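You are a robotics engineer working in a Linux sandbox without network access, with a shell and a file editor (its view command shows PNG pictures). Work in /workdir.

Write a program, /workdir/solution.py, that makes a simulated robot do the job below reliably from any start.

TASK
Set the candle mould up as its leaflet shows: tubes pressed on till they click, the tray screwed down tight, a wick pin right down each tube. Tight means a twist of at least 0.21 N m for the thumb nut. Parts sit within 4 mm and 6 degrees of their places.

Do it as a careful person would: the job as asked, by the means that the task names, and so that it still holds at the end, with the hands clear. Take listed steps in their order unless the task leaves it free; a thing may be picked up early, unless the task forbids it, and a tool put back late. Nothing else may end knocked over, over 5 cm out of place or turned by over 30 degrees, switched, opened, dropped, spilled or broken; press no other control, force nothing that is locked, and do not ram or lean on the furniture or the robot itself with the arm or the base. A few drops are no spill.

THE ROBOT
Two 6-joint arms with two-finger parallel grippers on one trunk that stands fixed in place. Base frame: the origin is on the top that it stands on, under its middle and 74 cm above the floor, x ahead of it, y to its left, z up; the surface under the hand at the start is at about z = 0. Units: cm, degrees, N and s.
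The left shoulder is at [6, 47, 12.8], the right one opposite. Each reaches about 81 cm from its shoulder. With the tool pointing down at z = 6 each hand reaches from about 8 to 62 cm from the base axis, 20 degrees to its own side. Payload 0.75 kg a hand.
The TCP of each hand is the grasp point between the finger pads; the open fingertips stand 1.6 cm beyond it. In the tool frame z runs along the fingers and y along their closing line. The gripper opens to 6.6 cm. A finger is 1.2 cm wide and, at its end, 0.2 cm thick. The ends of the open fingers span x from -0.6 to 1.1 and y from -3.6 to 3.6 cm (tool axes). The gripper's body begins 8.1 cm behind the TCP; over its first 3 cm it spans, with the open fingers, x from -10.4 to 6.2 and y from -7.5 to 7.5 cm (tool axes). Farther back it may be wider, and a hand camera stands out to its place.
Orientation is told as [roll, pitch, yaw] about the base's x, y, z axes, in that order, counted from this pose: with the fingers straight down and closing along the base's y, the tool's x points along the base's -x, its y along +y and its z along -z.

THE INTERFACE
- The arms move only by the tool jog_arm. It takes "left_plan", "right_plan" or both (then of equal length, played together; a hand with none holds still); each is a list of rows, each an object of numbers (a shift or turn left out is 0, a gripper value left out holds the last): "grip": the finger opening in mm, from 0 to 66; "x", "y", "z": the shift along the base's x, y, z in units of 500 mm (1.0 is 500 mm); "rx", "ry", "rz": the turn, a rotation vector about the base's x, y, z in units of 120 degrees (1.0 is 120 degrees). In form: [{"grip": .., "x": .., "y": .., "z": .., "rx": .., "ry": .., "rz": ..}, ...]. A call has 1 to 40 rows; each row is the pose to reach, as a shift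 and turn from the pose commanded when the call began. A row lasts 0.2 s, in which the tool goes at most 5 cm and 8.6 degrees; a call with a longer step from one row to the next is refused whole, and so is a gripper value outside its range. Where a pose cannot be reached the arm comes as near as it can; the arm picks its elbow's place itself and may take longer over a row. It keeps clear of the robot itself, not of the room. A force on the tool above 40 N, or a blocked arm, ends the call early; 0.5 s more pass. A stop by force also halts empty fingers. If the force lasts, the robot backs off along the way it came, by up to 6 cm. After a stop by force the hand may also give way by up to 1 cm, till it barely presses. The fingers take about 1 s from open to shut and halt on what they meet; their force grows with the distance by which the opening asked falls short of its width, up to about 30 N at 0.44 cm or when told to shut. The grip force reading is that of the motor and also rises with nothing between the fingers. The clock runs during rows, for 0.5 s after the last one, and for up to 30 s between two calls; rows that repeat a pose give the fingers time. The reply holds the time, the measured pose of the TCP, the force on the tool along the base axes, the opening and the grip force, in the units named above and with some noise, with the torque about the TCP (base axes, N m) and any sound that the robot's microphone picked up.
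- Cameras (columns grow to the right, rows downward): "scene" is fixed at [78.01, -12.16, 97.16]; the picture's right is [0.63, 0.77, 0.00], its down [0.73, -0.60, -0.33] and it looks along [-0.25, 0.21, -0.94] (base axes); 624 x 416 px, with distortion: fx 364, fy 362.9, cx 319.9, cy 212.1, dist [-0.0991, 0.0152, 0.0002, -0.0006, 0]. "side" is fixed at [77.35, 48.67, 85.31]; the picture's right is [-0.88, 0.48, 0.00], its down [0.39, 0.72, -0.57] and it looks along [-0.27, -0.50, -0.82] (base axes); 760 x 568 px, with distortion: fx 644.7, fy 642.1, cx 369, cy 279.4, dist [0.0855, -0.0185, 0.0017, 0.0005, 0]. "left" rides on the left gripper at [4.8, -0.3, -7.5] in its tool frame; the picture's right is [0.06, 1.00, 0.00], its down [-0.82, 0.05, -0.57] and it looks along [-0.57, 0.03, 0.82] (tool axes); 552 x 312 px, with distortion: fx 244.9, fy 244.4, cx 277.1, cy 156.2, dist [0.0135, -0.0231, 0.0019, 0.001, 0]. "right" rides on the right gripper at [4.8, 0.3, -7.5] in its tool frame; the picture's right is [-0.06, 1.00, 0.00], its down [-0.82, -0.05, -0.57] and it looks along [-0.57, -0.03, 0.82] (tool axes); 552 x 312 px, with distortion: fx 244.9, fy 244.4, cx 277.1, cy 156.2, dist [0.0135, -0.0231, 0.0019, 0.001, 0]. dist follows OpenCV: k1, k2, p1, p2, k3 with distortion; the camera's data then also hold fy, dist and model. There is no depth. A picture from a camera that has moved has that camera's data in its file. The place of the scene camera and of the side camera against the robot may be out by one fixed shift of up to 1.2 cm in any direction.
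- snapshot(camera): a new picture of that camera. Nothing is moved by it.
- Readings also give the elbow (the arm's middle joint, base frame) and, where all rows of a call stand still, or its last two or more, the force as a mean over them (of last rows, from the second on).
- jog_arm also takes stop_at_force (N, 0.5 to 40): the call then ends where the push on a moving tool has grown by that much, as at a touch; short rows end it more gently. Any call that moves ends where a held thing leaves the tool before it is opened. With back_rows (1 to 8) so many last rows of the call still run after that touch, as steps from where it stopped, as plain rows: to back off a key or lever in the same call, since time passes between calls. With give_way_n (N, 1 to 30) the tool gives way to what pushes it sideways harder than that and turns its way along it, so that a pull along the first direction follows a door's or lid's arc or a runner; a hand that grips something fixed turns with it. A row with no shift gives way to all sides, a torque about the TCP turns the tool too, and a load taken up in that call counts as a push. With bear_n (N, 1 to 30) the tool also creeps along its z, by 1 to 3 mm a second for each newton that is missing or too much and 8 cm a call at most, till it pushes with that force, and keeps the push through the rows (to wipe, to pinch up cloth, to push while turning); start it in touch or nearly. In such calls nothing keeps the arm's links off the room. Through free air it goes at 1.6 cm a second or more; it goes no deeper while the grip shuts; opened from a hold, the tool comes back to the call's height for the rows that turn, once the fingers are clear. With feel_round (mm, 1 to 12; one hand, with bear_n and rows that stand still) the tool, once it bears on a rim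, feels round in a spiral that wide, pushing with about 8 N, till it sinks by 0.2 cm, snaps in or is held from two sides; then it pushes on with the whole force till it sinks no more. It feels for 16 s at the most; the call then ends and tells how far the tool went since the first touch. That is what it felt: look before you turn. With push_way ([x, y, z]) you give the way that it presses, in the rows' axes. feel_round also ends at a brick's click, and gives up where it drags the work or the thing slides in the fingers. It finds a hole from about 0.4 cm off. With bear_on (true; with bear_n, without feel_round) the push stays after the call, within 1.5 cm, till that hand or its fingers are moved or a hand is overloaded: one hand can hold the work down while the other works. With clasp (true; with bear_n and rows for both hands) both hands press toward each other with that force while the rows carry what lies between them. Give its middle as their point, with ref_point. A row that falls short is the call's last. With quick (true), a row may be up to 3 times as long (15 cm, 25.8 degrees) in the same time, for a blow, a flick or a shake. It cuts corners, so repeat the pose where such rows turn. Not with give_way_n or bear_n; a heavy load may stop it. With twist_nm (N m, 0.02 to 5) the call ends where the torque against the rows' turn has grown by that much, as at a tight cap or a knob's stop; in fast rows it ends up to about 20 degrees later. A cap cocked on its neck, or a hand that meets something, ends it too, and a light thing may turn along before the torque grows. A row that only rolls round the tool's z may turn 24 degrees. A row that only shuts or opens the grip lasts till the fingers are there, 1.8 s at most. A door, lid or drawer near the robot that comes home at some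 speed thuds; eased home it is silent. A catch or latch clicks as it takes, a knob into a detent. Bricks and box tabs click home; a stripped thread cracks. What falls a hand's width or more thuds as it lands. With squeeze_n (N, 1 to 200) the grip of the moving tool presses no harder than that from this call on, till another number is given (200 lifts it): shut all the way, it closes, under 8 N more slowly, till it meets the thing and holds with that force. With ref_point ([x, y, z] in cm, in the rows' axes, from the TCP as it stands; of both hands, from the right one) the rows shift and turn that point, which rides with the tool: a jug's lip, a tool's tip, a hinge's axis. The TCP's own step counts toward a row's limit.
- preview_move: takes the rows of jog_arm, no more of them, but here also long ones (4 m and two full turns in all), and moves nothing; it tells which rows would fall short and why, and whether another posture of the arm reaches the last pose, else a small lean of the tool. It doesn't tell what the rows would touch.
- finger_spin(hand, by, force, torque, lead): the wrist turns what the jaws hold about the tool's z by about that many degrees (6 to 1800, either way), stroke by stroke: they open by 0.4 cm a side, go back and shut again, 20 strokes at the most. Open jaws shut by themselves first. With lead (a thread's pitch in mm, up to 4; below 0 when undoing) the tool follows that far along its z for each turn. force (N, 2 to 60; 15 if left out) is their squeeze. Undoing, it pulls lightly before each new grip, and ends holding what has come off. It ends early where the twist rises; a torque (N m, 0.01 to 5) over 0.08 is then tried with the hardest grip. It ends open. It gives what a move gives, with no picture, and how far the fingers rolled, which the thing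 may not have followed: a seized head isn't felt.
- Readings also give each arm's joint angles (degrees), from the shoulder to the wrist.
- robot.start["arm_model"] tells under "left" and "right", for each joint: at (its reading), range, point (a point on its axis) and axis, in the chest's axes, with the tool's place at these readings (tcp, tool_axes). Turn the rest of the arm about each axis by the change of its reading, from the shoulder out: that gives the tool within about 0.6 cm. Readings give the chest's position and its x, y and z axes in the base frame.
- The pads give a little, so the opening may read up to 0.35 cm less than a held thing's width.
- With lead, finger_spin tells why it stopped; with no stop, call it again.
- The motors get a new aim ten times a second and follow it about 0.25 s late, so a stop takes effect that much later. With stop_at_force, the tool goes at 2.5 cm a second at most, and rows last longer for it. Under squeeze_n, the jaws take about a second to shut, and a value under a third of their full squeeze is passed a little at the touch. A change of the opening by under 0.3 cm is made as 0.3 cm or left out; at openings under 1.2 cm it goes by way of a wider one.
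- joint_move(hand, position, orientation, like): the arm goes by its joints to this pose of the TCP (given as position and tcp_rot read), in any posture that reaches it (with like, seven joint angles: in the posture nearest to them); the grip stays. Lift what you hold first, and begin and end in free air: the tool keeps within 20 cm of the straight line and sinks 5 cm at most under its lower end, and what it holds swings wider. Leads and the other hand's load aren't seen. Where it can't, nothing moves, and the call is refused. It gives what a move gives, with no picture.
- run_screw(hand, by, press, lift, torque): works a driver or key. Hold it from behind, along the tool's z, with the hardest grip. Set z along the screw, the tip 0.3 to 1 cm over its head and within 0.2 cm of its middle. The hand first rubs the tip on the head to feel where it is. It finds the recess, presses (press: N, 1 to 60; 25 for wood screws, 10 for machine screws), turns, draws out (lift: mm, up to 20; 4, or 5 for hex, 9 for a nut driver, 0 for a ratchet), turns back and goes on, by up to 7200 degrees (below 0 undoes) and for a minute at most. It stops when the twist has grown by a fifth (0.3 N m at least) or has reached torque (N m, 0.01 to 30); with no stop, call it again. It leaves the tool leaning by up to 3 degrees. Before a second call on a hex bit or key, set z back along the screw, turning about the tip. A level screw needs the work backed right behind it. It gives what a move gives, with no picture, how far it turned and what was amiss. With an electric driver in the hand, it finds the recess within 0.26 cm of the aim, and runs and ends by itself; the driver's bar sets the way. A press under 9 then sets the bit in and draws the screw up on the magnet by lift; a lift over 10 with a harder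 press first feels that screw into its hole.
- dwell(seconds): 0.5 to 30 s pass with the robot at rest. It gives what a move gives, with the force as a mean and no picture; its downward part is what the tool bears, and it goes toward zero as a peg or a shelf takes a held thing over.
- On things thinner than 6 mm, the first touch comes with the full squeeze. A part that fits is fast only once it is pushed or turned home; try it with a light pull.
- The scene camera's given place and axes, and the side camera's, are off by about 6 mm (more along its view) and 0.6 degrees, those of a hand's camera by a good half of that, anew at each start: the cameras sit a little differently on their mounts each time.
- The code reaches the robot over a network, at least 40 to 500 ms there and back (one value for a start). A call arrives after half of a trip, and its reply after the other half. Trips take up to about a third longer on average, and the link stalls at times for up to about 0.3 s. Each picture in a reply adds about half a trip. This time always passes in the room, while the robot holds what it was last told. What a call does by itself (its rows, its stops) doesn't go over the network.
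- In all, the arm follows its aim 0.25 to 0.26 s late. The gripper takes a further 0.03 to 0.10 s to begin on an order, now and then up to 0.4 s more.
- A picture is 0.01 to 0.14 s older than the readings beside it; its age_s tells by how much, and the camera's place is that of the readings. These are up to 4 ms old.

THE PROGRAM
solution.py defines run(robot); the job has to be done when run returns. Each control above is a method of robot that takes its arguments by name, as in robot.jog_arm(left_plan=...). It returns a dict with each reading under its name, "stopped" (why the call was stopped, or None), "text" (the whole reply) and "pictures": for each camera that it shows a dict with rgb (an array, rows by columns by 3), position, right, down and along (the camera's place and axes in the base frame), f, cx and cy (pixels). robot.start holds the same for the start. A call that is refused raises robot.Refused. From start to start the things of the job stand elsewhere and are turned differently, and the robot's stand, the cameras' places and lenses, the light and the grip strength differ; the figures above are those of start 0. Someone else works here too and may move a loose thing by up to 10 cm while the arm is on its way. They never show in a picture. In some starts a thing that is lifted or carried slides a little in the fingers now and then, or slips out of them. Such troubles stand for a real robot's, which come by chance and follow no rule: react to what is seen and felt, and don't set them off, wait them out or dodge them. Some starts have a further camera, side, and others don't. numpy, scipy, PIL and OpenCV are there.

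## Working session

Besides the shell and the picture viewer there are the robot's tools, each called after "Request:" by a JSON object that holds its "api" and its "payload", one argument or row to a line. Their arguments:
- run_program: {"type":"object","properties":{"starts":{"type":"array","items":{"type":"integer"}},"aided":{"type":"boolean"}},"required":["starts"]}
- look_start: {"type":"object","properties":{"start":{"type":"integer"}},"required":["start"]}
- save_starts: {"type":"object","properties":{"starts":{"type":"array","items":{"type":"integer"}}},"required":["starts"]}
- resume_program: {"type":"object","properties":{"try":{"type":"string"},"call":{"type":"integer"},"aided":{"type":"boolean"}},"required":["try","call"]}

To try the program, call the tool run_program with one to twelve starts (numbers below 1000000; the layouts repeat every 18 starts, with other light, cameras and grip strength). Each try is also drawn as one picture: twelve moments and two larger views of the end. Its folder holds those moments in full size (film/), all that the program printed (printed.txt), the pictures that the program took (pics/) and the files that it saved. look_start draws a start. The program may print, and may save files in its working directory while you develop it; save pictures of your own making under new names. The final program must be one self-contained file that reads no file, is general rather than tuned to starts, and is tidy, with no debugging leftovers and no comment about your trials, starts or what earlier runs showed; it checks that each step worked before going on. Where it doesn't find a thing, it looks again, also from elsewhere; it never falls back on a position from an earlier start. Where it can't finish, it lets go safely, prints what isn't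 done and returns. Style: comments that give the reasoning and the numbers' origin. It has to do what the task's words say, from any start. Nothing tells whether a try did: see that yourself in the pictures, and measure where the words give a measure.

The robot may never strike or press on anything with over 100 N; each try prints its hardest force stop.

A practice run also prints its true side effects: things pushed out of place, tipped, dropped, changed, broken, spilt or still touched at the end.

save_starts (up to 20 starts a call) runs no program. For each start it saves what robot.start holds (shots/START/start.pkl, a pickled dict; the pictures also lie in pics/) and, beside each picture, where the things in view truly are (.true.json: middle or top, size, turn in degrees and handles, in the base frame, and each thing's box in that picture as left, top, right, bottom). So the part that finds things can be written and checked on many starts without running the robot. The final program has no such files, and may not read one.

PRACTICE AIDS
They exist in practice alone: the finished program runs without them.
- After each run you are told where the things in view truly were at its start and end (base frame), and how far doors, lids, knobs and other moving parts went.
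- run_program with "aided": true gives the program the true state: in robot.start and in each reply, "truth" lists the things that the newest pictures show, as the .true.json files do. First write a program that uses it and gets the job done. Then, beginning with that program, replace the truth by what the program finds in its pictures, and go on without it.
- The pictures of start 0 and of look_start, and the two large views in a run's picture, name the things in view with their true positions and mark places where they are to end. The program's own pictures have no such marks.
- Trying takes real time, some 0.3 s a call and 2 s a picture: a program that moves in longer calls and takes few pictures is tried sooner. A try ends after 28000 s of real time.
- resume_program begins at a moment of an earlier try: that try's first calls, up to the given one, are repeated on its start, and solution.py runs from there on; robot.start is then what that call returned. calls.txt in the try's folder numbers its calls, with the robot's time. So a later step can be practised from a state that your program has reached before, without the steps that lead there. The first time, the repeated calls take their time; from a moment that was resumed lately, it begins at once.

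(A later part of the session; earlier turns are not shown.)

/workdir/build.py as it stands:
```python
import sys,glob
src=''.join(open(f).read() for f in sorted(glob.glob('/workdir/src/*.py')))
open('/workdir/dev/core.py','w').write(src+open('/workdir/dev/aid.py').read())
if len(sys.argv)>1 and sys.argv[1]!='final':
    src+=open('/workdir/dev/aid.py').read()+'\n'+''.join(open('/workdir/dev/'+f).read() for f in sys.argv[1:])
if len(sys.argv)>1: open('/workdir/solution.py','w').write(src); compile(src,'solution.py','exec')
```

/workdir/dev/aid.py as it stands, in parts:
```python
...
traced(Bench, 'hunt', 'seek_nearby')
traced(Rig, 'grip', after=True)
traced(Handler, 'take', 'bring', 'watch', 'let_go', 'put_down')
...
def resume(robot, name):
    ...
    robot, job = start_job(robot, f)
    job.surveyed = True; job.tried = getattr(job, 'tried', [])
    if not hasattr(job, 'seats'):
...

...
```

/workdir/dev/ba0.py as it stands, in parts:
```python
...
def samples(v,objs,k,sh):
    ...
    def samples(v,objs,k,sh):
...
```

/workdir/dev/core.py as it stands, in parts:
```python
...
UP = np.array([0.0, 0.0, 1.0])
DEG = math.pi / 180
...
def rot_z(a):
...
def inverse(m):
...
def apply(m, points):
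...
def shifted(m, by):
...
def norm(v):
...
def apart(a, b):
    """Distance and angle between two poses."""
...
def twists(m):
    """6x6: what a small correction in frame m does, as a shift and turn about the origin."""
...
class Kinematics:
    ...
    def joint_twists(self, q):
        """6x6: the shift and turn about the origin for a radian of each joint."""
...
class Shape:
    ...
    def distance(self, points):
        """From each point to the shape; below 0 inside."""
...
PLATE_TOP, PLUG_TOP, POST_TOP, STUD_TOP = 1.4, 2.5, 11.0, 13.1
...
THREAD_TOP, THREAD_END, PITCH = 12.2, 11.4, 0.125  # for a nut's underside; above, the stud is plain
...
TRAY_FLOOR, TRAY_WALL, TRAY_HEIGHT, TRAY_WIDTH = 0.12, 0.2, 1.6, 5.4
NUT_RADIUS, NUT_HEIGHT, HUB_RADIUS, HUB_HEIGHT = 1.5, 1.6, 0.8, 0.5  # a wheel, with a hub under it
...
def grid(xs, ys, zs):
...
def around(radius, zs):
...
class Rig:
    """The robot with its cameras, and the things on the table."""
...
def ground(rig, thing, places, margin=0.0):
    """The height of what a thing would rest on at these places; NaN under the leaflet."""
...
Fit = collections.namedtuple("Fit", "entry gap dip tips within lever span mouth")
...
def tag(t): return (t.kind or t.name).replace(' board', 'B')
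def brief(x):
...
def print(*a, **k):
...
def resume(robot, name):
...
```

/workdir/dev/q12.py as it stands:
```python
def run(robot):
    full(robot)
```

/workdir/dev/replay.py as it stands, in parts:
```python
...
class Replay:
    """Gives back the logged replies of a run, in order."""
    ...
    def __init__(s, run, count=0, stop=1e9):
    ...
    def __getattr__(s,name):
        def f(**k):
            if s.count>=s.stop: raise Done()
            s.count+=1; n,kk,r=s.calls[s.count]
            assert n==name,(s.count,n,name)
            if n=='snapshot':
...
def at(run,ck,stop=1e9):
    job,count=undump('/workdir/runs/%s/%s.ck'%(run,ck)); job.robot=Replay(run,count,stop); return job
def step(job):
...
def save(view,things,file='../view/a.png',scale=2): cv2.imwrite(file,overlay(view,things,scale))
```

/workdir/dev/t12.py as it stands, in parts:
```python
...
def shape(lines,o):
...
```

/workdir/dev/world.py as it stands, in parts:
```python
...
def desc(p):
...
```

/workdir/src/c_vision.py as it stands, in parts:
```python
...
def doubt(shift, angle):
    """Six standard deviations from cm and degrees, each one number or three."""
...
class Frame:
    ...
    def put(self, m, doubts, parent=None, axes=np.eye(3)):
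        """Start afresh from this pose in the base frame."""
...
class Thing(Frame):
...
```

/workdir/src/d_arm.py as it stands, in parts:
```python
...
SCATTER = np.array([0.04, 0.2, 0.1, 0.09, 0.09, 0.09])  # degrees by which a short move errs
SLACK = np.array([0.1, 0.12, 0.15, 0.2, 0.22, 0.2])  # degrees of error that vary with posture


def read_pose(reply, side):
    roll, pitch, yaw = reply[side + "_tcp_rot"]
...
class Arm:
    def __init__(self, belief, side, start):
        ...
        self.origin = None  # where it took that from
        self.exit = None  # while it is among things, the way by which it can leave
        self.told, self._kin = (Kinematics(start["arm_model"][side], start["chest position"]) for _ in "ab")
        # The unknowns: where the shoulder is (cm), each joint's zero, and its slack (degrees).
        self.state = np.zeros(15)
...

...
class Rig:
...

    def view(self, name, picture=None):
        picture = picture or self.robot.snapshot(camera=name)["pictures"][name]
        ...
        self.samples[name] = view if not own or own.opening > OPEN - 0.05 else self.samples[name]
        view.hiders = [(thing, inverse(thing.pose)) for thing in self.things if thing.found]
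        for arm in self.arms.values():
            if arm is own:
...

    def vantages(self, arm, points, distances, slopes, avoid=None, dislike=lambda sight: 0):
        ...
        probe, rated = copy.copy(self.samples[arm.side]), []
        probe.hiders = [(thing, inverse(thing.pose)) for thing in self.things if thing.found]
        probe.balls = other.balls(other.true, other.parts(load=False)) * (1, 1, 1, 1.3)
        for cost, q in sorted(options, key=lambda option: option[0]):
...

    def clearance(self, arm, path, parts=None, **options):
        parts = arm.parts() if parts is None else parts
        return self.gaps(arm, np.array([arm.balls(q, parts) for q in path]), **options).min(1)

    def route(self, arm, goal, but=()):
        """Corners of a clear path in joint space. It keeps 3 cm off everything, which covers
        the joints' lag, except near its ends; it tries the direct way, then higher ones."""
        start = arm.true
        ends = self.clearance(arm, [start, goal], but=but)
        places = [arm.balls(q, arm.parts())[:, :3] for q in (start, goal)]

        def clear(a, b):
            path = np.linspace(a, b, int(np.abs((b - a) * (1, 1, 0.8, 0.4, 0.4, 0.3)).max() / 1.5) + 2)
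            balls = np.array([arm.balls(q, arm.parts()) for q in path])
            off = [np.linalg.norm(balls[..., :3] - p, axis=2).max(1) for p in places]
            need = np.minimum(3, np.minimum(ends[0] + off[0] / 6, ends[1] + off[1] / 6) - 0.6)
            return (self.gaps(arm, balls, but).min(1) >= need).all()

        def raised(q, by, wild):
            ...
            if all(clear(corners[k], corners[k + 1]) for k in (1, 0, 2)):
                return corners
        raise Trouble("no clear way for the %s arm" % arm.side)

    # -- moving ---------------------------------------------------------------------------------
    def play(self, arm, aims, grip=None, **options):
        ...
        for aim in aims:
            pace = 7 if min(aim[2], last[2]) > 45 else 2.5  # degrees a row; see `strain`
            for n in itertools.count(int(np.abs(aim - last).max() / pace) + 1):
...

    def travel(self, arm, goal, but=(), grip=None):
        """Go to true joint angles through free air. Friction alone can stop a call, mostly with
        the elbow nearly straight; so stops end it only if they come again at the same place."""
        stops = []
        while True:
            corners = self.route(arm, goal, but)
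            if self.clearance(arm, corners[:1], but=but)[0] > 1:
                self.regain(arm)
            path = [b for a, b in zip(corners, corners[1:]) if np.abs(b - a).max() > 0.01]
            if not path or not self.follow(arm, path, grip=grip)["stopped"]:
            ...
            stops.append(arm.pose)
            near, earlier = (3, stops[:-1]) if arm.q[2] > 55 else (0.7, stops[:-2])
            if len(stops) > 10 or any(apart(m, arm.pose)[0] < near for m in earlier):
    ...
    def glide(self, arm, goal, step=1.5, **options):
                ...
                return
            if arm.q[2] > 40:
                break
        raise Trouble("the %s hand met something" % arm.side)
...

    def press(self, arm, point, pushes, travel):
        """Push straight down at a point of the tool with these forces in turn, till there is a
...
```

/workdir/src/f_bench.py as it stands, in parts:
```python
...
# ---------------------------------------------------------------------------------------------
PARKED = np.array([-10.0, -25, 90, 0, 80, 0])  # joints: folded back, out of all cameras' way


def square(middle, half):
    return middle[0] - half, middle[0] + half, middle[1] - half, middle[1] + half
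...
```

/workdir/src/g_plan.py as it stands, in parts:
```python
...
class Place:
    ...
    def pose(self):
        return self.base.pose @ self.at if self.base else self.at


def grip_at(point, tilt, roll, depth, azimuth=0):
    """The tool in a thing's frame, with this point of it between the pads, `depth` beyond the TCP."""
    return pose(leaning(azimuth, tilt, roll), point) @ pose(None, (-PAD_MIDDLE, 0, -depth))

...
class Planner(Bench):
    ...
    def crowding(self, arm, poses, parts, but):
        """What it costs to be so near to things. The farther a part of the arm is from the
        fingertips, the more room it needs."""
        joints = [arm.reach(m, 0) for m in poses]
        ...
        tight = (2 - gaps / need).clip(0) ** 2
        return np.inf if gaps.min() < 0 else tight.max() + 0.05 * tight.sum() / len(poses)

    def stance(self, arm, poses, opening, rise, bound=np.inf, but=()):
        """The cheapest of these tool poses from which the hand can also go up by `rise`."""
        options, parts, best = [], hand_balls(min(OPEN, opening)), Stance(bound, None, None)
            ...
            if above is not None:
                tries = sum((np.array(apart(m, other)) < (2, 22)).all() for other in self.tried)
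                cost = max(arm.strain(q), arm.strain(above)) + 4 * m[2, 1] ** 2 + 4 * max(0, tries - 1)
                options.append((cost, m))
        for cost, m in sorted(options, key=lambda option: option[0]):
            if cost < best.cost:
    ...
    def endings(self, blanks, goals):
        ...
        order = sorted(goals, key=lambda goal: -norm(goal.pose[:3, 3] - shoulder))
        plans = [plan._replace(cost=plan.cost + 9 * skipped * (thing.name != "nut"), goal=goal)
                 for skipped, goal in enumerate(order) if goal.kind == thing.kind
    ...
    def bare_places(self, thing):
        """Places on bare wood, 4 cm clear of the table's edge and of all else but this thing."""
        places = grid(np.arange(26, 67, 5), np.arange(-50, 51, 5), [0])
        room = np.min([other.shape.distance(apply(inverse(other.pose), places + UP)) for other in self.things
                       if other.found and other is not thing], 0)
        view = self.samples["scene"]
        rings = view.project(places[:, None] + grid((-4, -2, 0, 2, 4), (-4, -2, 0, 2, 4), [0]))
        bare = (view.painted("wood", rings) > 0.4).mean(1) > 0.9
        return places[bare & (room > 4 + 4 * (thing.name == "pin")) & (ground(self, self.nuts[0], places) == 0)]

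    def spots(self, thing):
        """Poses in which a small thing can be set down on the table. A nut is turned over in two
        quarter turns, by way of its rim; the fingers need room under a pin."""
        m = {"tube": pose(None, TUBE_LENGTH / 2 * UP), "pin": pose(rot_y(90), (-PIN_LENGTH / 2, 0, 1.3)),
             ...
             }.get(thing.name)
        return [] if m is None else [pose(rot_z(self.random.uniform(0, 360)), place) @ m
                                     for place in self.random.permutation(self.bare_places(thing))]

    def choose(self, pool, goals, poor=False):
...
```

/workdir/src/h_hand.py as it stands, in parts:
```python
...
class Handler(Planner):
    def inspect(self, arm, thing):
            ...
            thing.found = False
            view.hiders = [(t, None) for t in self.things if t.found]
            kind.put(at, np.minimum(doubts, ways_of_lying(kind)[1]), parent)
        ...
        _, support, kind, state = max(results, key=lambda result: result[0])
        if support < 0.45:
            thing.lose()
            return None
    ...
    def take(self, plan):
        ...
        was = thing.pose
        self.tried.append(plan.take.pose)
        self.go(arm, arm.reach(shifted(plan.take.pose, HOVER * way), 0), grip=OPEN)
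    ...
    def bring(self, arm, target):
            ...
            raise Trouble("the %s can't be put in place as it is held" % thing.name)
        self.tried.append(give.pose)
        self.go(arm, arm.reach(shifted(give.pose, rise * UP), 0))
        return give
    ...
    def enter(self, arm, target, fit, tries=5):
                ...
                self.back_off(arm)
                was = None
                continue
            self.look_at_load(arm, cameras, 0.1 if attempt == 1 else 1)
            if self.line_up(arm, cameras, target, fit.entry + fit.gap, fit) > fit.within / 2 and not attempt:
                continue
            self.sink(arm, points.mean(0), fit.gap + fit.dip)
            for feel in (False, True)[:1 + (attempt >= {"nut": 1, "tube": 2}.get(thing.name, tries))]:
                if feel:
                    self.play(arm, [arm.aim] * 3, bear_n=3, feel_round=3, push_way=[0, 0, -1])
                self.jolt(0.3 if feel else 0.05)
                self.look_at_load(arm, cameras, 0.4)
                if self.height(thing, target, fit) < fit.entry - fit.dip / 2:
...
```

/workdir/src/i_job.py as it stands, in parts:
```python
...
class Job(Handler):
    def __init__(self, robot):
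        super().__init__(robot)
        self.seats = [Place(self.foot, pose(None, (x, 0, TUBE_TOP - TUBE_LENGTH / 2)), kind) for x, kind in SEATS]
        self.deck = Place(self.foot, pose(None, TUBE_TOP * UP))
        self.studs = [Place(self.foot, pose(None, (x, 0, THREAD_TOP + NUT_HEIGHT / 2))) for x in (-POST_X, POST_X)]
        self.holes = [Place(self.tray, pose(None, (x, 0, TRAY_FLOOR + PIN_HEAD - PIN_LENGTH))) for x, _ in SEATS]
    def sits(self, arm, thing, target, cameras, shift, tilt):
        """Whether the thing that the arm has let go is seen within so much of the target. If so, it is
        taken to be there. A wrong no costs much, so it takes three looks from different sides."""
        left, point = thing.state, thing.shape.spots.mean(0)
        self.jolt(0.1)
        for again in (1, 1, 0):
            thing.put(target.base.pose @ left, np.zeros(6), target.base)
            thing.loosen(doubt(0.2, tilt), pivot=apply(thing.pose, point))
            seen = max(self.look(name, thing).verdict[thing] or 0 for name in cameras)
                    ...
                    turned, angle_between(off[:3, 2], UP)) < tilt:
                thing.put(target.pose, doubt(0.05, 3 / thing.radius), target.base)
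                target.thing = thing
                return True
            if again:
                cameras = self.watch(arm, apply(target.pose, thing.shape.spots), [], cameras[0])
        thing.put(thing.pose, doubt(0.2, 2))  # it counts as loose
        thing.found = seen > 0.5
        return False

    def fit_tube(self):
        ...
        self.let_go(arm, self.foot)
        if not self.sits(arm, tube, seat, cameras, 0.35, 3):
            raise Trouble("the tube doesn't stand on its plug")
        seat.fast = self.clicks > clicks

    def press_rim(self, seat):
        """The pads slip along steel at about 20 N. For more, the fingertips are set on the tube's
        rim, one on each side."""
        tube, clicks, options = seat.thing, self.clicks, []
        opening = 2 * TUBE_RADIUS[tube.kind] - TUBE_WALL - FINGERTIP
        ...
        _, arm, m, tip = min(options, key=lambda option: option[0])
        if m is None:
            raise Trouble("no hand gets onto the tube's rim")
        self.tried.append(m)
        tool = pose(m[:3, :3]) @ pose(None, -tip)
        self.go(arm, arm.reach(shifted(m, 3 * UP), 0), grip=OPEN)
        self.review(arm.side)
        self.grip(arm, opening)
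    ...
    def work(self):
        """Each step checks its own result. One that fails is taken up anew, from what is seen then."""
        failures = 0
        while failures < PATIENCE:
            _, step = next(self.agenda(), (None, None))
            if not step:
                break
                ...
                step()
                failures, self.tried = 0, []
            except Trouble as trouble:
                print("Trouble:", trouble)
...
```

```bash
cd /workdir; cat > /tmp/ed.py <<'EOF'
import sys
def sub(file, old, new):
    p='/workdir/src/'+file; s=open(p).read()
    assert s.count(old)==1,(file,s.count(old),old[:60]); open(p,'w').write(s.replace(old,new))
EOF
cat > /tmp/e1.py <<'EOF'
sys_path=__import__('sys').path.insert(0,'/tmp')
from ed import sub
# --- routes
sub('f_bench.py','''PARKED = np.array([-10.0, -25, 90, 0, 80, 0])  # joints: folded back, out of all cameras' way


def square''','''def square''')
sub('d_arm.py','''SLACK = np.array([0.1, 0.12, 0.15, 0.2, 0.22, 0.2])  # degrees of error that vary with posture
''','''SLACK = np.array([0.1, 0.12, 0.15, 0.2, 0.22, 0.2])  # degrees of error that vary with posture
PARKED = np.array([-10.0, -25, 90, 0, 80, 0])  # folded back, out of all cameras' way
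STRETCHED = 58  # with the elbow under this, friction shows as up to 40 N along the arm
''')
sub('d_arm.py','''        self.exit = None  # while it is among things, the way by which it can leave
''','''        self.exit = None  # while it is among things, the way by which it can leave
        self.tried = []  # tool poses that it has been after since a step last worked
''')
sub('d_arm.py','''    def clearance(self, arm, path, parts=None, **options):
        parts = arm.parts() if parts is None else parts
        return self.gaps(arm, np.array([arm.balls(q, parts) for q in path]), **options).min(1)

    def route(self, arm, goal, but=()):
        """Corners of a clear path in joint space. It keeps 3 cm off everything, which covers
        the joints' lag, except near its ends; it tries the direct way, then higher ones."""
        start = arm.true
        ends = self.clearance(arm, [start, goal], but=but)
        places = [arm.balls(q, arm.parts())[:, :3] for q in (start, goal)]

        def clear(a, b):
            path = np.linspace(a, b, int(np.abs((b - a) * (1, 1, 0.8, 0.4, 0.4, 0.3)).max() / 1.5) + 2)
            balls = np.array([arm.balls(q, arm.parts()) for q in path])
            off = [np.linalg.norm(balls[..., :3] - p, axis=2).max(1) for p in places]
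            need = np.minimum(3, np.minimum(ends[0] + off[0] / 6, ends[1] + off[1] / 6) - 0.6)
            return (self.gaps(arm, balls, but).min(1) >= need).all()
''','''    def route(self, arm, start, goal):
        """Corners of a clear path in joint space, or None. It keeps 3 cm off everything, which covers
        the joints' lag, except near its ends; it tries the direct way, then higher ones."""
        parts = arm.parts()
        ends = np.array([arm.balls(q, parts) for q in (start, goal)])
        room = self.gaps(arm, ends).min(1)

        def clear(a, b):
            path = np.linspace(a, b, int(np.abs((b - a) * (1, 1, 0.8, 0.4, 0.4, 0.3)).max() / 1.5) + 2)
            balls = np.array([arm.balls(q, parts) for q in path])
            off = np.linalg.norm(balls[:, None] - ends, axis=3).max(2)
            return (self.gaps(arm, balls).min(1) >= np.minimum(3, (room + off / 6).min(1) - 0.6)).all()
''')
sub('d_arm.py','''                return corners
        raise Trouble("no clear way for the %s arm" % arm.side)
''','''                return corners
        return None
''')
sub('d_arm.py','''pace = 7 if min(aim[2], last[2]) > 45 else 2.5  # degrees a row; see `strain`''','''pace = 7 if min(aim[2], last[2]) > STRETCHED else 2.5  # degrees a row''')
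sub('d_arm.py','''    def travel(self, arm, goal, but=(), grip=None):
        """Go to true joint angles through free air. Friction alone can stop a call, mostly with
        the elbow nearly straight; so stops end it only if they come again at the same place."""
        stops = []
        while True:
            corners = self.route(arm, goal, but)
            if self.clearance(arm, corners[:1], but=but)[0] > 1:
                self.regain(arm)
''','''    def travel(self, arm, goal, grip=None):
        """Go to true joint angles through free air, if need be by way of the parked posture. Friction
        alone can stop a call, so stops end it only if they come again at the same place."""
        stops = []
        while True:
            corners = self.route(arm, arm.true, goal)
            if not corners:
                out = self.route(arm, arm.true, PARKED)
                onward = out and self.route(arm, PARKED, goal)
                if not onward:
                    raise Trouble("no clear way for the %s arm" % arm.side)
                corners = out + onward
            if self.gaps(arm, arm.balls(arm.true, arm.parts())).min() > 1:
                self.regain(arm)
''')
sub('d_arm.py','if arm.q[2] > 55 else (0.7','if arm.q[2] > STRETCHED else (0.7')
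sub('d_arm.py','''            if arm.q[2] > 40:
                break''','''            if arm.q[2] > 48:
                break''')
sub('d_arm.py','''    def press(self, arm, point, pushes, travel):''','''    def stir(self, arm, point):
        """Lead a point that rests on a rim round a widening spiral, by the waist and the wrist, till
        it drops. The shoulder aims 5 mm too low, which presses with only about 3 N: with the 8 N
        of feel_round, the load would slide in the fingers."""
        moves = (twists(pose(place=-point)) @ arm.kin.joint_twists(arm.true))[:3] * DEG
        aside = np.linalg.pinv(moves[:2] * (1, 0, 0, 1, 1, 0))
        deep, shoulder = arm.true - np.eye(6)[1] * 0.5 / moves[2, 1], arm.q[1]
        for half in np.arange(80).reshape(8, 10):
            path = [deep + aside @ rot_z(18 * k)[:2, 0] * (0.08 + 0.003 * k) for k in half]
            if self.follow(arm, path, relax=False)["stopped"] or (shoulder - arm.q[1]) * moves[2, 1] > 0.3:
                break
        self.play(arm, [arm.lead(arm.q, 0)])

    def press(self, arm, point, pushes, travel):''')
# --- planner
sub('g_plan.py','''    def __init__(self, robot):
        super().__init__(robot)
        self.tried = []  # tool poses that the present step has been after; a third try is made otherwise

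''','')
sub('g_plan.py','''        fingertips, the more room it needs."""''','''        fingertips, the more room it needs; from the wrist on, it is 8 mm at the very least."""''')
sub('g_plan.py','''        return np.inf if gaps.min() < 0 else tight''','''        return np.inf if (gaps < 0.8 * (need > 2)).any() else tight''')
sub('g_plan.py','''        """The cheapest of these tool poses from which the hand can also go up by `rise`."""''','''        """The cheapest of these tool poses from which the hand can also go up by `rise`. What has
        failed twice is tried at another angle, and what goes on failing, elsewhere or by the other arm."""''')
sub('g_plan.py','''                tries = sum((np.array(apart(m, other)) < (2, 22)).all() for other in self.tried)
                cost = max(arm.strain(q), arm.strain(above)) + 4 * m[2, 1] ** 2 + 4 * max(0, tries - 1)
                options.append((cost, m))
''','''                near = [angle for far, angle in (apart(m, other) for other in arm.tried) if far < 3]
                stale = 4 * max(0, sum(angle < 22 for angle in near) - 1) + 4 * max(0, len(near) - 2) ** 2
                options.append((max(arm.strain(q), arm.strain(above)) + 4 * m[2, 1] ** 2 + stale, m))
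''')
sub('g_plan.py','9 * skipped * (thing.name != "nut")','13 * skipped * (thing.name != "nut")')
sub('g_plan.py','''        """Places on bare wood, 4 cm clear of the table's edge and of all else but this thing."""
        places = grid(np.arange(26, 67, 5), np.arange(-50, 51, 5), [0])
        room = np.min([other.shape.distance(apply(inverse(other.pose), places + UP)) for other in self.things
                       if other.found and other is not thing], 0)
        view = self.samples["scene"]
        rings = view.project(places[:, None] + grid((-4, -2, 0, 2, 4), (-4, -2, 0, 2, 4), [0]))
        bare = (view.painted("wood", rings) > 0.4).mean(1) > 0.9
        return places[bare & (room > 4 + 4 * (thing.name == "pin")) & (ground(self, self.nuts[0], places) == 0)]
''','''        """Places on the table where there is room for the thing. Not all that lies about is known,
        nor the table's edge; so as far as the scene camera can see, it has to show bare wood there."""
        places = grid(np.arange(27, 67, 3), np.arange(-51, 52, 3), [0])
        room = np.min([other.shape.distance(apply(inverse(other.pose), places + UP)) for other in self.things
                       if other.found and other is not thing], 0)
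        places = places[(room > (8 if thing in self.pins else width(thing) / 2 + 1.6))
                        & (ground(self, self.nuts[0], places) == 0)]
        view, patches = self.samples["scene"], places[:, None] + grid(*[np.linspace(-3.5, 3.5, 6)] * 2, [0])
        shown = view.shows(patches.reshape(-1, 3)).reshape(patches.shape[:2])
        wood = shown & (view.painted("wood", view.project(patches)) > 0.4)
        return places[wood.sum(1) > np.maximum(0.9 * shown.sum(1), 16)]
''')
sub('g_plan.py','''        quarter turns, by way of its rim; the fingers need room under a pin."""''','''        quarter turns, by way of its rim; the fingers need room under a pin. A tube may also stand
        in the tray, which is still on the table then."""''')
sub('g_plan.py','''        return [] if m is None else [pose(rot_z(self.random.uniform(0, 360)), place) @ m
                                     for place in self.random.permutation(self.bare_places(thing))]
''','''        if m is None:
            return []
        places = [*self.random.permutation(self.bare_places(thing))]
        places += [apply(self.tray.pose, (x, 0, TRAY_FLOOR)) for x in np.linspace(-7, 7, 5) if thing in self.tubes]
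        return [pose(rot_z(self.random.uniform(0, 360)), place) @ m for place in places]
''')
# --- hands
sub('h_hand.py','self.tried.append(plan.take.pose)','arm.tried.append(plan.take.pose)')
sub('h_hand.py','        self.tried.append(give.pose)\n','        arm.tried.append(give.pose)\n')
sub('i_job.py','self.tried.append(m)','arm.tried.append(m)')
sub('i_job.py','''                failures, self.tried = 0, []
''','''                failures = 0
                for arm in self.arms.values():
                    arm.tried = []
''')
sub('h_hand.py','''        if support < 0.45:
            raise Trouble("the %s isn't in the fingers''','''        if support < (0.3 if thing in self.tubes else 0.45):  # a tube mirrors the wood, which hides its outline
            raise Trouble("the %s isn't in the fingers''')
sub('h_hand.py','''                was = None
                continue
''','''                was = None
                continue
            base = Trace(self.samples[across], target.base)
            if base.weight > 30 and base.support() < 0.2:
                raise Trouble("the mould isn't to be seen where it stood")
''')
sub('h_hand.py','''            for feel in (False, True)[:1 + (attempt >= {"nut": 1, "tube": 2}.get(thing.name, tries))]:
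                if feel:
                    self.play(arm, [arm.aim] * 3, bear_n=3, feel_round=3, push_way=[0, 0, -1])
                self.jolt(0.3 if feel else 0.05)
''','''            for feel in (False, True)[:1 + (attempt >= {"nut": 0, "tube": 2}.get(thing.name, tries))]:
                if feel:
                    self.stir(arm, points.mean(0))
                self.jolt(0.1 if feel else 0.05)
''')
# --- sits
sub('i_job.py','''        """Whether the thing that the arm has let go is seen within so much of the target. If so, it is
        taken to be there. A wrong no costs much, so it takes three looks from different sides."""
        left, point = thing.state, thing.shape.spots.mean(0)
        self.jolt(0.1)
''','''        """Whether the thing that the arm has let go is seen within so much of the target. If so, it is
        taken to be there. A wrong no costs much, so it takes three looks from different sides."""
        point = thing.shape.spots.mean(0)
        deep = apply(target.at, point)[2] - apply(thing.state, point)[2]  # so far, the fingers slid down it
        left = shifted(thing.state, max(0, deep) * UP)
        self.jolt(0.1)
''')
sub('i_job.py','''                thing.put(target.pose, doubt(0.05, 3 / thing.radius), target.base)
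                target.thing = thing
                return True
''','''                target.fill(thing)
                return True
''')
sub('i_job.py','''        thing.put(thing.pose, doubt(0.2, 2))  # it counts as loose
        thing.found = seen > 0.5
        return False
''','''        thing.put(thing.pose, doubt(0.2, 2))  # it counts as loose, and as in the way till a close look says no
        return False
''')
sub('g_plan.py','''        return self.base.pose @ self.at if self.base else self.at
''','''        return self.base.pose @ self.at if self.base else self.at

    def fill(self, thing):
        self.thing = thing
        thing.put(self.pose, doubt(0.05, 3 / thing.radius), self.base)
''')
sub('i_job.py','''        if not self.sits(arm, tube, seat, cameras, 0.35, 3):
            raise Trouble("the tube doesn't stand on its plug")
        seat.fast = self.clicks > clicks
''','''        seat.fast = self.clicks > clicks
        if seat.fast:
            seat.fill(tube)
        elif not self.sits(arm, tube, seat, cameras, 0.35, 3):
            raise Trouble("the tube doesn't stand on its plug")
''')
EOF
python3 /tmp/e1.py && sed -i "s/job.surveyed = True; job.tried = getattr(job, 'tried', \[\])/job.surveyed = True\n    for a in job.arms.values(): a.tried = getattr(a, 'tried', [])/" dev/aid.py && sed -i "s/job.robot=Replay(run,count,stop); return job/job.robot=Replay(run,count,stop); [setattr(a,'tried',getattr(a,'tried',[])) for a in job.arms.values()]; return job/" dev/replay.py && sed -i "s/^traced(Rig, 'grip', after=True)/traced(Rig, 'grip', 'stir', after=True)/" dev/aid.py && python3 build.py && grep -n 'clearance\|but=\|self.tried' src/*.py; sed -n '/^class Frame/,/^def given_pose/p' src/c_vision.py | head -120
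```

```text
src/c_vision.py:168:    def shows(self, points, but=None, hiders=True):
src/c_vision.py:312:            ok[ok] = view.shows(apply(m, points[ok]), but=thing)
src/c_vision.py:336:            spots[self.view.shows(spots, but=self.thing)])) for spots in self.spots())
src/d_arm.py:29:        self.tried = []  # tool poses that it has been after since a step last worked
src/d_arm.py:229:    def gaps(self, arm, balls, but=(), alone=False, soft=()):
src/g_plan.py:103:    def stance(self, arm, poses, opening, rise, bound=np.inf, but=()):
src/h_hand.py:120:        give = self.stance(arm, poses, arm.width + 1, rise, but=[thing])
src/i_job.py:78:            stance = self.stance(arm, poses, opening, 3, but=[tube])
src/i_job.py:270:            stance = self.stance(arm, poses, arm.width + 1, 5, but=[arm.load])
class Frame:
    """A pose that rides with its parent; `state` is the pose in the parent's frame."""

    def __init__(self, belief, state, doubts, parent=None):
        self.belief, self.state, self.parent = belief, state, parent
        self.span = belief.enrol(self, doubts)

    @property
    def pose(self):
        return self.parent.pose @ self.state if self.parent else self.state

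    @property
    def place(self):
        return self.pose[:3, 3]

    def correct(self, delta):
        self.state = self.state @ nudge(delta)

    def since(self, state):
        """The correction that leads from an earlier state to the present one."""
        by = inverse(state) @ self.state
        return np.r_[by[:3, 3], turn_vector(by[:3, :3])]

    def jacobian(self):
        """The shift and turn about the origin for a unit of each of the filter's unknowns."""
        j = self.parent.jacobian() if self.parent else np.zeros((6, len(self.belief.cov)))
        j[:, self.span] += twists(self.pose)
        return j

    def shifts(self, at, against=None):
        """The same for a point that rides with this frame, as seen from another frame."""
        return twists(pose(place=-at))[:3] @ (self.jacobian() - (against.jacobian() if against else 0))

    def loosen(self, doubts, axes=np.eye(3), pivot=None):
        """Add doubt, given along these axes and about this point, since the frame may have moved."""
        spread = twists(inverse(self.pose) @ pose(axes, self.place if pivot is None else pivot)) * doubts
        self.belief.cov[self.span, self.span] += spread @ spread.T

    def relabel(self, by):
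        """Swap its axes for others, in which it looks the same."""
        cov, change = self.belief.cov, twists(inverse(by))
        cov[self.span] = change @ cov[self.span]
        cov[:, self.span] = cov[:, self.span] @ change.T
        self.state = self.state @ by

    def put(self, m, doubts, parent=None, axes=np.eye(3)):
        """Start afresh from this pose in the base frame."""
        self.parent, self.state = parent, inverse(parent.pose) @ m if parent else m
        self.belief.cov[self.span, :] = self.belief.cov[:, self.span] = 0
        self.loosen(doubts, axes)


class Thing(Frame):
    def __init__(self, belief, name, shape, kind=None):
        super().__init__(belief, np.eye(4), np.zeros(6))
        self.name, self.shape, self.kind, self.found = name, shape, kind, False
        self.middle, self.radius = shape.bounds()

    def put(self, m, doubts, parent=None, axes=np.eye(3)):
        super().put(m, doubts, parent, axes)
        self.found = True

    def loosen(self, doubts, axes=np.eye(3), pivot=None):
        super().loosen(doubts, axes, pivot)
        if self.name in ("tube", "nut", "pin"):  # no picture tells a round thing's spin, so it is left alone
            self.belief.cov[self.span.stop - 1, :] = self.belief.cov[:, self.span.stop - 1] = 0

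    def lose(self):
        """It keeps its last place, as a hint where to look."""
        self.put(self.pose, np.zeros(6))
        self.found = False


# ---------------------------------------------------------------------------------------------
# Pictures, and the fitting of shapes' edges to them.
# ---------------------------------------------------------------------------------------------
def given_pose(picture):
```

```bash
cd /workdir; cat > /tmp/e2.py <<'EOF'
__import__('sys').path.insert(0,'/tmp')
from ed import sub
sub('d_arm.py','''    def view(self, name, picture=None):''','''    def hiders(self):
        return [(thing, inverse(thing.pose)) for thing in self.things if thing.found]

    def view(self, name, picture=None):''')
sub('d_arm.py','''        view.hiders = [(thing, inverse(thing.pose)) for thing in self.things if thing.found]
''','''        view.hiders = self.hiders()
''')
sub('d_arm.py','''        probe.hiders = [(thing, inverse(thing.pose)) for thing in self.things if thing.found]
''','''        probe.hiders = self.hiders()
''')
sub('g_plan.py','''        shown = view.shows(patches''','''        view.hiders = self.hiders()
        shown = view.shows(patches''')
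sub('h_hand.py','view.hiders = [(t, None) for t in self.things if t.found]','view.hiders = self.hiders()')
EOF
python3 /tmp/e2.py; cat > dev/q14.py <<'EOF'
def run(robot):
    robot, self = resume(robot, CK)
    try:
        plan = self.fetch(self.nuts, self.pin_board.place, [stud for stud in self.studs if not stud.thing])
        entry, tip = STUD_TOP - THREAD_TOP, -NUT_HEIGHT / 2 * UP
        fit = Fit(entry, 0.3, 0.7, [tip], 0.06, 1, 0.1, tip + around(0.6, (0.4, entry)))
        arm, target, thing = plan.arm, plan.goal, plan.thing
        give = self.bring(arm, target.pose); arm.exit, points = give.way, apply(target.pose, fit.mouth)
        cameras = self.watch(arm, points, [shifted(give.pose, d * give.way) for d in (0, HOVER)], arm.side)
        self.look_at_load(arm, cameras, 1)
        def tp(): return (apply(inverse(target.pose) @ thing.pose, tip) - tip).round(2)
        for off in [(0, 0), (0, .15), (.15, 0), (0, -.15), (-.15, 0), (.17, .17), (-.17, .17), (-.17, -.17), (.17, -.17), (0, 0)]:
            biased = Place(self.foot, shifted(target.at, (*off, 0)))
            self.line_up(arm, cameras, biased, fit.entry + fit.gap, fit)
            self.sink(arm, points.mean(0), fit.gap + fit.dip); self.jolt(0.05); self.look_at_load(arm, cameras, 0.4)
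            a, s0, c0, f0 = tp(), thing.state, robot.count, self.foot.place
            if a[2] > .55:
                self.stir(arm, points.mean(0)); self.jolt(0.1); n = robot.count - c0; self.look_at_load(arm, cameras, 0.4)
                print('off', off, 'landed', a, 'stirred', n, tp(), 'slid %.2f %.1f' % apart(s0, thing.state), 'foot moved %.2f' % norm(f0 - self.foot.place))
            else: print('off', off, 'landed', a)
            self.sink(arm, points.mean(0), min(-0.3, thing.place[2] - target.pose[2, 3] - fit.entry) - fit.gap)
            self.look_at_load(arm, cameras, 0.4)
    except Exception: traceback.print_exc()
    finally: robot.save()
CK = 'c0336'
EOF
python3 build.py q14.py
```

```text
(no output)
```

Request:
{"api": "resume_program", "payload": {
  "try": "041_start52",
  "call": 336
}}

```text
start 52: the program ran to its end; ended at 922 s after 214 calls; force stops 0; side effects: taper nut0 is still touched; picture: runs/042_start52/film.png
truly, at the start (base frame, cm): candle mould foot middle [44.8, 5.1, 6.6], turned 90.0 degrees; pouring tray middle [57.2, 5.9, 0.8], turned 79.0 degrees; wick pin middle [47.1, 29.3, 6.9], turned 71.0 degrees; wick pin middle [48.5, 33.5, 6.9], turned 71.0 degrees; wick pin middle [49.9, 37.6, 6.9], turned 71.0 degrees; wick pin middle [51.3, 41.8, 6.9], turned 71.0 degrees; slim mould tube middle [55.4, -30.2, 2.3], turned -12.0 degrees; stout mould tube middle [54.9, -19.5, 3.0], turned -173.0 degrees; stout mould tube middle [42.9, -19.2, 2.5], turned 82.0 degrees; slim mould tube middle [47.5, -14.7, 2.3], turned 87.0 degrees; thumb nut middle [59.3, 28.0, 1.7], turned 43.0 degrees; thumb nut middle [56.2, 38.5, 1.7], turned -64.0 degrees; candle mould leaflet middle [23.0, 10.7, 13.3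], turned 83.0 degrees; tube board middle [54.4, -23.3, 1.3], turned 82.0 degrees
truly, at the end (base frame, cm): candle mould foot middle [44.8, 5.1, 6.6], turned 90.0 degrees; pouring tray middle [44.9, 5.1, 11.9], turned 90.0 degrees; wick pin middle [47.1, 29.3, 6.9], turned 71.0 degrees; wick pin middle [48.5, 33.5, 6.9], turned 71.0 degrees; wick pin middle [49.9, 37.6, 6.9], turned 71.0 degrees; wick pin middle [51.3, 41.8, 6.9], turned 71.0 degrees; slim mould tube middle [44.9, 12.9, 6.4], turned -119.0 degrees; stout mould tube middle [44.8, 2.3, 6.4], turned -119.0 degrees; stout mould tube middle [44.8, 7.9, 6.4], turned 29.0 degrees; slim mould tube middle [44.8, -2.7, 6.4], turned -59.0 degrees; thumb nut middle [44.9, 18.1, 14.0], turned -62.0 degrees; thumb nut middle [56.2, 38.5, 1.7], turned -64.0 degrees; wick pin board middle [53.5, 34.0, 2.7], turned 71.0 degrees; candle mould leaflet middle [23.0, 10.7, 13.3], turned 83.0 degrees; tube board middle [54.4, -23.3, 1.3], turned 82.0 degrees
off (0, 0) landed [-0.08  0.05  0.02]
off (0, 0.15) landed [0.02 0.07 0.91] stirred 2 [-0.02  0.04  0.4 ] slid 0.02 0.2 foot moved 0.01
off (0.15, 0) landed [ 0.09 -0.05  0.95] stirred 5 [-0.08  0.07  0.17] slid 0.03 0.5 foot moved 0.12
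off (0, -0.15) landed [-0.   -0.18  0.97] stirred 8 [ 0.12 -0.13  0.97] slid 0.04 2.2 foot moved 0.02
off (-0.15, 0) landed [-0.11 -0.01  0.48]
off (0.17, 0.17) landed [0.2  0.16 1.  ] stirred 7 [-0.    0.05  0.43] slid 0.04 0.3 foot moved 0.00
off (-0.17, 0.17) landed [-0.07  0.14  0.47]
off (-0.17, -0.17) landed [-0.15 -0.23  1.  ] stirred 9 [-0.48 -0.69  0.98] slid 0.17 1.9 foot moved 0.15
off (0.17, -0.17) landed [ 0.25 -0.19  0.98] stirred 8 [ 0.42 -0.02  0.98] slid 0.05 4.5 foot moved 0.13
off (0, 0) landed [-0.03 -0.02  0.63] stirred 2 [0.03 0.08 0.16] slid 0.01 0.2 foot moved 0.03
```

```bash
cd /workdir; python3 build.py; cd dev; cat > t54.py <<'EOF'
from replay import *
from world import desc
core.note=lambda *a: None
class Stop(BaseException): pass
def take(self,plan): print('  PLAN',tag(plan.thing),desc(plan),brief(plan.goal),'%.0fs'%(time.time()-t0)); raise Stop
for run,ck in [('041_start40','c0028'),('041_start40','c0259'),('041_start40','c0289'),('041_start50','c0027')]:
    j=at(run,ck); j.take=take.__get__(j); t0=time.time(); print(run,ck)
    try: step(j)
    except Stop: pass
    except AssertionError as e: print('  diverged',e)
    th=[t for t in j.tubes if t.found and not t.parent][0]; bp=j.bare_places(th); print('  places',len(bp),[tuple(p[:2].astype(int).tolist()) for p in bp if -14<p[1]<20])
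EOF
python3 t54.py; cat > t55.py <<'EOF'
from replay import *
core.note=lambda *a: None
j=at('041_start42','c0674',695)
rt=Rig.route
def route(self,arm,a,b):
    t=time.time(); r=rt(self,arm,a,b); print(arm.side,a.round(),b.round(),bool(r),'%.1fs'%(time.time()-t)); return r
Rig.route=route
try: step(j)
except AssertionError as e: print('diverged',e)
EOF
python3 t55.py
```

```text
041_start40 c0028
  diverged (33, 'snapshot', 'jog_arm')
left [34. 28. 54. -0. 98.  8.] [ 2. 24. 57. 36. 95. 93.] True 0.0s
left [ 2. 24. 57. 36. 95. 93.] [  39.   -3.  143. -117.   24.  131.] True 0.0s
right [48. 28. 69. 47. 40. 40.] [-10. -25.  90.   0.  80.   0.] True 0.0s
left [  35.    6.  136. -120.   21.  131.] [ 52.  37.  52.  11.  53. -18.] True 0.2sTraceback (most recent call last):
  File "/workdir/dev/t54.py", line 11, in <module>
    th=[t for t in j.tubes if t.found and not t.parent][0]; bp=j.bare_places(th); print('  places',len(bp),[tuple(p[:2].astype(int).tolist()) for p in bp if -14<p[1]<20])
       ~~~~~~~~~~~~~~~~~~~~~~~~~~~~~~~~~~~~~~~~~~~~~~~~^^^
IndexError: list index out of range
```

```bash
cd /workdir/dev; python3 - <<'EOF'
s=open('replay.py').read()
s=s.replace("""            s.count+=1; n,kk,r=s.calls[s.count]
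""","""            if name!='snapshot' and s.calls[s.count+1][0]=='snapshot': return s.last
            while name=='snapshot' and s.calls[s.count+1][0]!='snapshot':
                s.count+=1; [a.read(s.calls[s.count][2]) for a in s.job.arms.values()]
            s.count+=1; n,kk,r=s.calls[s.count]
            if n!='snapshot': s.last=r; return r
""").replace("job.robot=Replay(run,count,stop);","job.robot=Replay(run,count,stop); job.robot.job=job;")
open('replay.py','w').write(s)
EOF
python3 t54.py
```

```text
041_start40 c0028
  PLAN stout r 15.4 t45/45v e83/57 @[2.8 0.  6.4] 10s
  places 195 [(30, -12), (33, -12), (39, -12), (39, 12), (39, 15), (39, 18), (51, -3), (51, 0), (54, -3), (54, 0), (54, 3), (54, 6), (54, 9), (54, 12), (54, 15), (54, 18), (57, -9), (63, -9), (66, -12), (66, -9)]
041_start40 c0259
  PLAN slim r 24.3 t45/45^ e109/52 @[54.   3.   4.8] 17s
  places 169 [(39, -12), (42, -12), (51, -9), (51, -6), (51, -3), (51, 0), (54, -9), (54, -6), (54, -3), (54, 0), (54, 3), (54, 6), (54, 9), (54, 12), (54, 18), (57, -9), (63, -9), (66, -12), (66, -9)]
041_start40 c0289
  PLAN slim r 19.6 t65/65v e150/47 @[54.   3.   4.8] 9s
  places 177 [(30, -12), (33, -12), (39, -12), (42, -12), (45, -12), (51, -9), (51, -6), (51, -3), (54, -9), (54, -6), (54, -3), (54, 0), (54, 3), (54, 6), (54, 9), (54, 12), (54, 18), (57, -9), (63, -9), (66, -12), (66, -9)]
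041_start50 c0027
  PLAN slim r  9.8 t56/35^ e70/63 @[51.  -6.   4.8] 12s
  places 226 [(33, 12), (33, 15), (33, 18), (36, 0), (36, 3), (36, 6), (36, 9), (36, 12), (36, 15), (36, 18), (42, -12), (51, -9), (51, -6), (51, -3), (51, 0), (51, 3), (51, 6), (51, 9), (51, 12), (51, 15), (51, 18), (54, -9), (54, 3), (54, 6), (54, 9), (54, 12), (54, 15), (54, 18), (57, 12), (57, 15), (57, 18), (66, -12)]
```

```bash
cd /workdir/dev; (python3 t36.py 0 tnp > /tmp/a0 2>&1 &  python3 t36.py 1 tnp > /tmp/a1 2>&1; wait); sort -n /tmp/a0 /tmp/a1 | sed -E 's/ t ?[0-9]+\/ ?[0-9]+[v^]//g; s/  */ /g'
```

```text
 0 T l 5.2 e55/93 | N l 14.8 e64/71 | N l 2.7 e68/81 | l 6.1 e105/77 | l 3.2 e126/88 | l 1.5 e116/90 | l 0.5 e94/79 71s
 1 T l 7.0 e47/93 | N l 11.2 e71/66 | N l 2.8 e61/72 | l 5.8 e99/72 | l 3.2 e104/82 | l 1.5 e100/84 | l 1.2 e96/74 42s
 2 T r 4.7 e53/84 | N l 6.7 e72/54 | N l 2.6 e71/63 | l 6.5 e112/65 | l 2.8 e109/67 | l 1.5 e118/75 | l 2.2 e107/77 16s
 3 T l 2.2 e69/97 | N l 6.2 e64/68 | N l 1.6 e58/78 | l 1.9 e140/84 | l 2.2 e101/76 | l 0.5 e115/81 | l 0.5 e104/82 26s
 4 T l 6.2 e50/88 | N l 11.7 e141/71 | N l 2.6 e118/67 | l 5.7 e116/73 | l 3.5 e105/78 | l 1.6 e98/77 | l 2.2 e92/76 49s
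 5 T l 10.5 e42/95 | N l 21.1 e62/34 | N l 2.8 e55/69 | l 4.4 e117/64 | l 4.1 e104/70 | l 1.5 e112/79 | l 2.4 e86/82 51s
 6 T l 6.2 e48/73 | N l 7.9 e69/62 | N l 2.4 e63/63 | l 3.2 e107/70 | l 2.8 e116/83 | l 1.5 e117/79 | l 0.8 e90/71 16s
 7 T r 7.5 e44/77 | N l 15.5 e60/50 | N l 2.8 e56/65 | l 4.3 e101/64 | l 4.2 e115/63 | l 1.7 e102/69 | l 2.6 e109/79 61s
 8 T r 16.3 e34/64 | N l 19.1 e105/68 det | N l 3.0 e100/57 | l 4.4 e86/59 | l 2.2 e86/62 | l 4.5 e88/70 | l 4.5 e95/65 44s
 9 T l 4.3 e54/69 | N l 6.9 e71/67 | N l 2.6 e59/66 | l 3.4 e127/72 | l 3.0 e106/88 | l 1.5 e127/76 | l 1.0 e90/70 17s
10 T r 5.0 e53/87 | N l 12.4 e51/55 | N l 2.6 e116/64 | l 8.0 e101/62 | l 3.6 e105/66 | l 1.6 e107/70 | l 2.5 e99/72 44s
11 T l 5.6 e54/85 | N l 6.1 e63/64 | N l 2.6 e63/67 | l 3.1 e117/72 | l 2.7 e104/74 | l 1.5 e122/80 | l 0.7 e82/72 17s
12 T r 6.8 e48/100 | N l 7.8 e62/56 | N l 2.6 e140/58 | l 6.1 e90/60 | l 3.2 e88/71 | l 2.1 e90/77 | l 2.5 e100/79 16s
13 T r 7.9 e45/60 | N l 17.9 e74/73 | N l 2.5 e67/65 | l 4.2 e102/80 | l 3.4 e114/76 | l 1.6 e116/78 | l 1.9 e86/67 65s
14 T l 10.6 e66/104 | N l 2.4 e64/81 | N l 4.4 e88/58 | l 2.5 e121/65 | l 1.4 e99/74 | l 1.4 e121/89 | l 0.5 e97/75 17s
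15 T l 7.0 e61/109 | N l 14.7 e97/65 | N l 2.4 e70/93 | l 6.1 e120/73 | l 3.1 e119/88 | l 1.6 e111/101 | l 0.5 e100/85 73s
16 T l 7.2 e51/93 | N l 13.6 e63/66 | N l 2.6 e57/73 | l 6.4 e117/69 | l 3.6 e100/80 | l 1.7 e104/83 | l 2.0 e85/73 53s
17 T r 3.9 e58/75 | N l 16.4 e123/43 | N l 2.7 e106/64 | l 7.2 e118/54 | l 5.7 e98/59 | l 1.9 e99/67 | l 2.6 e99/78 46s
```

```bash
cd /workdir; python3 build.py q12.py; rm -rf /tmp/src_bak5; cp -r src /tmp/src_bak5
```

```text
(no output)
```

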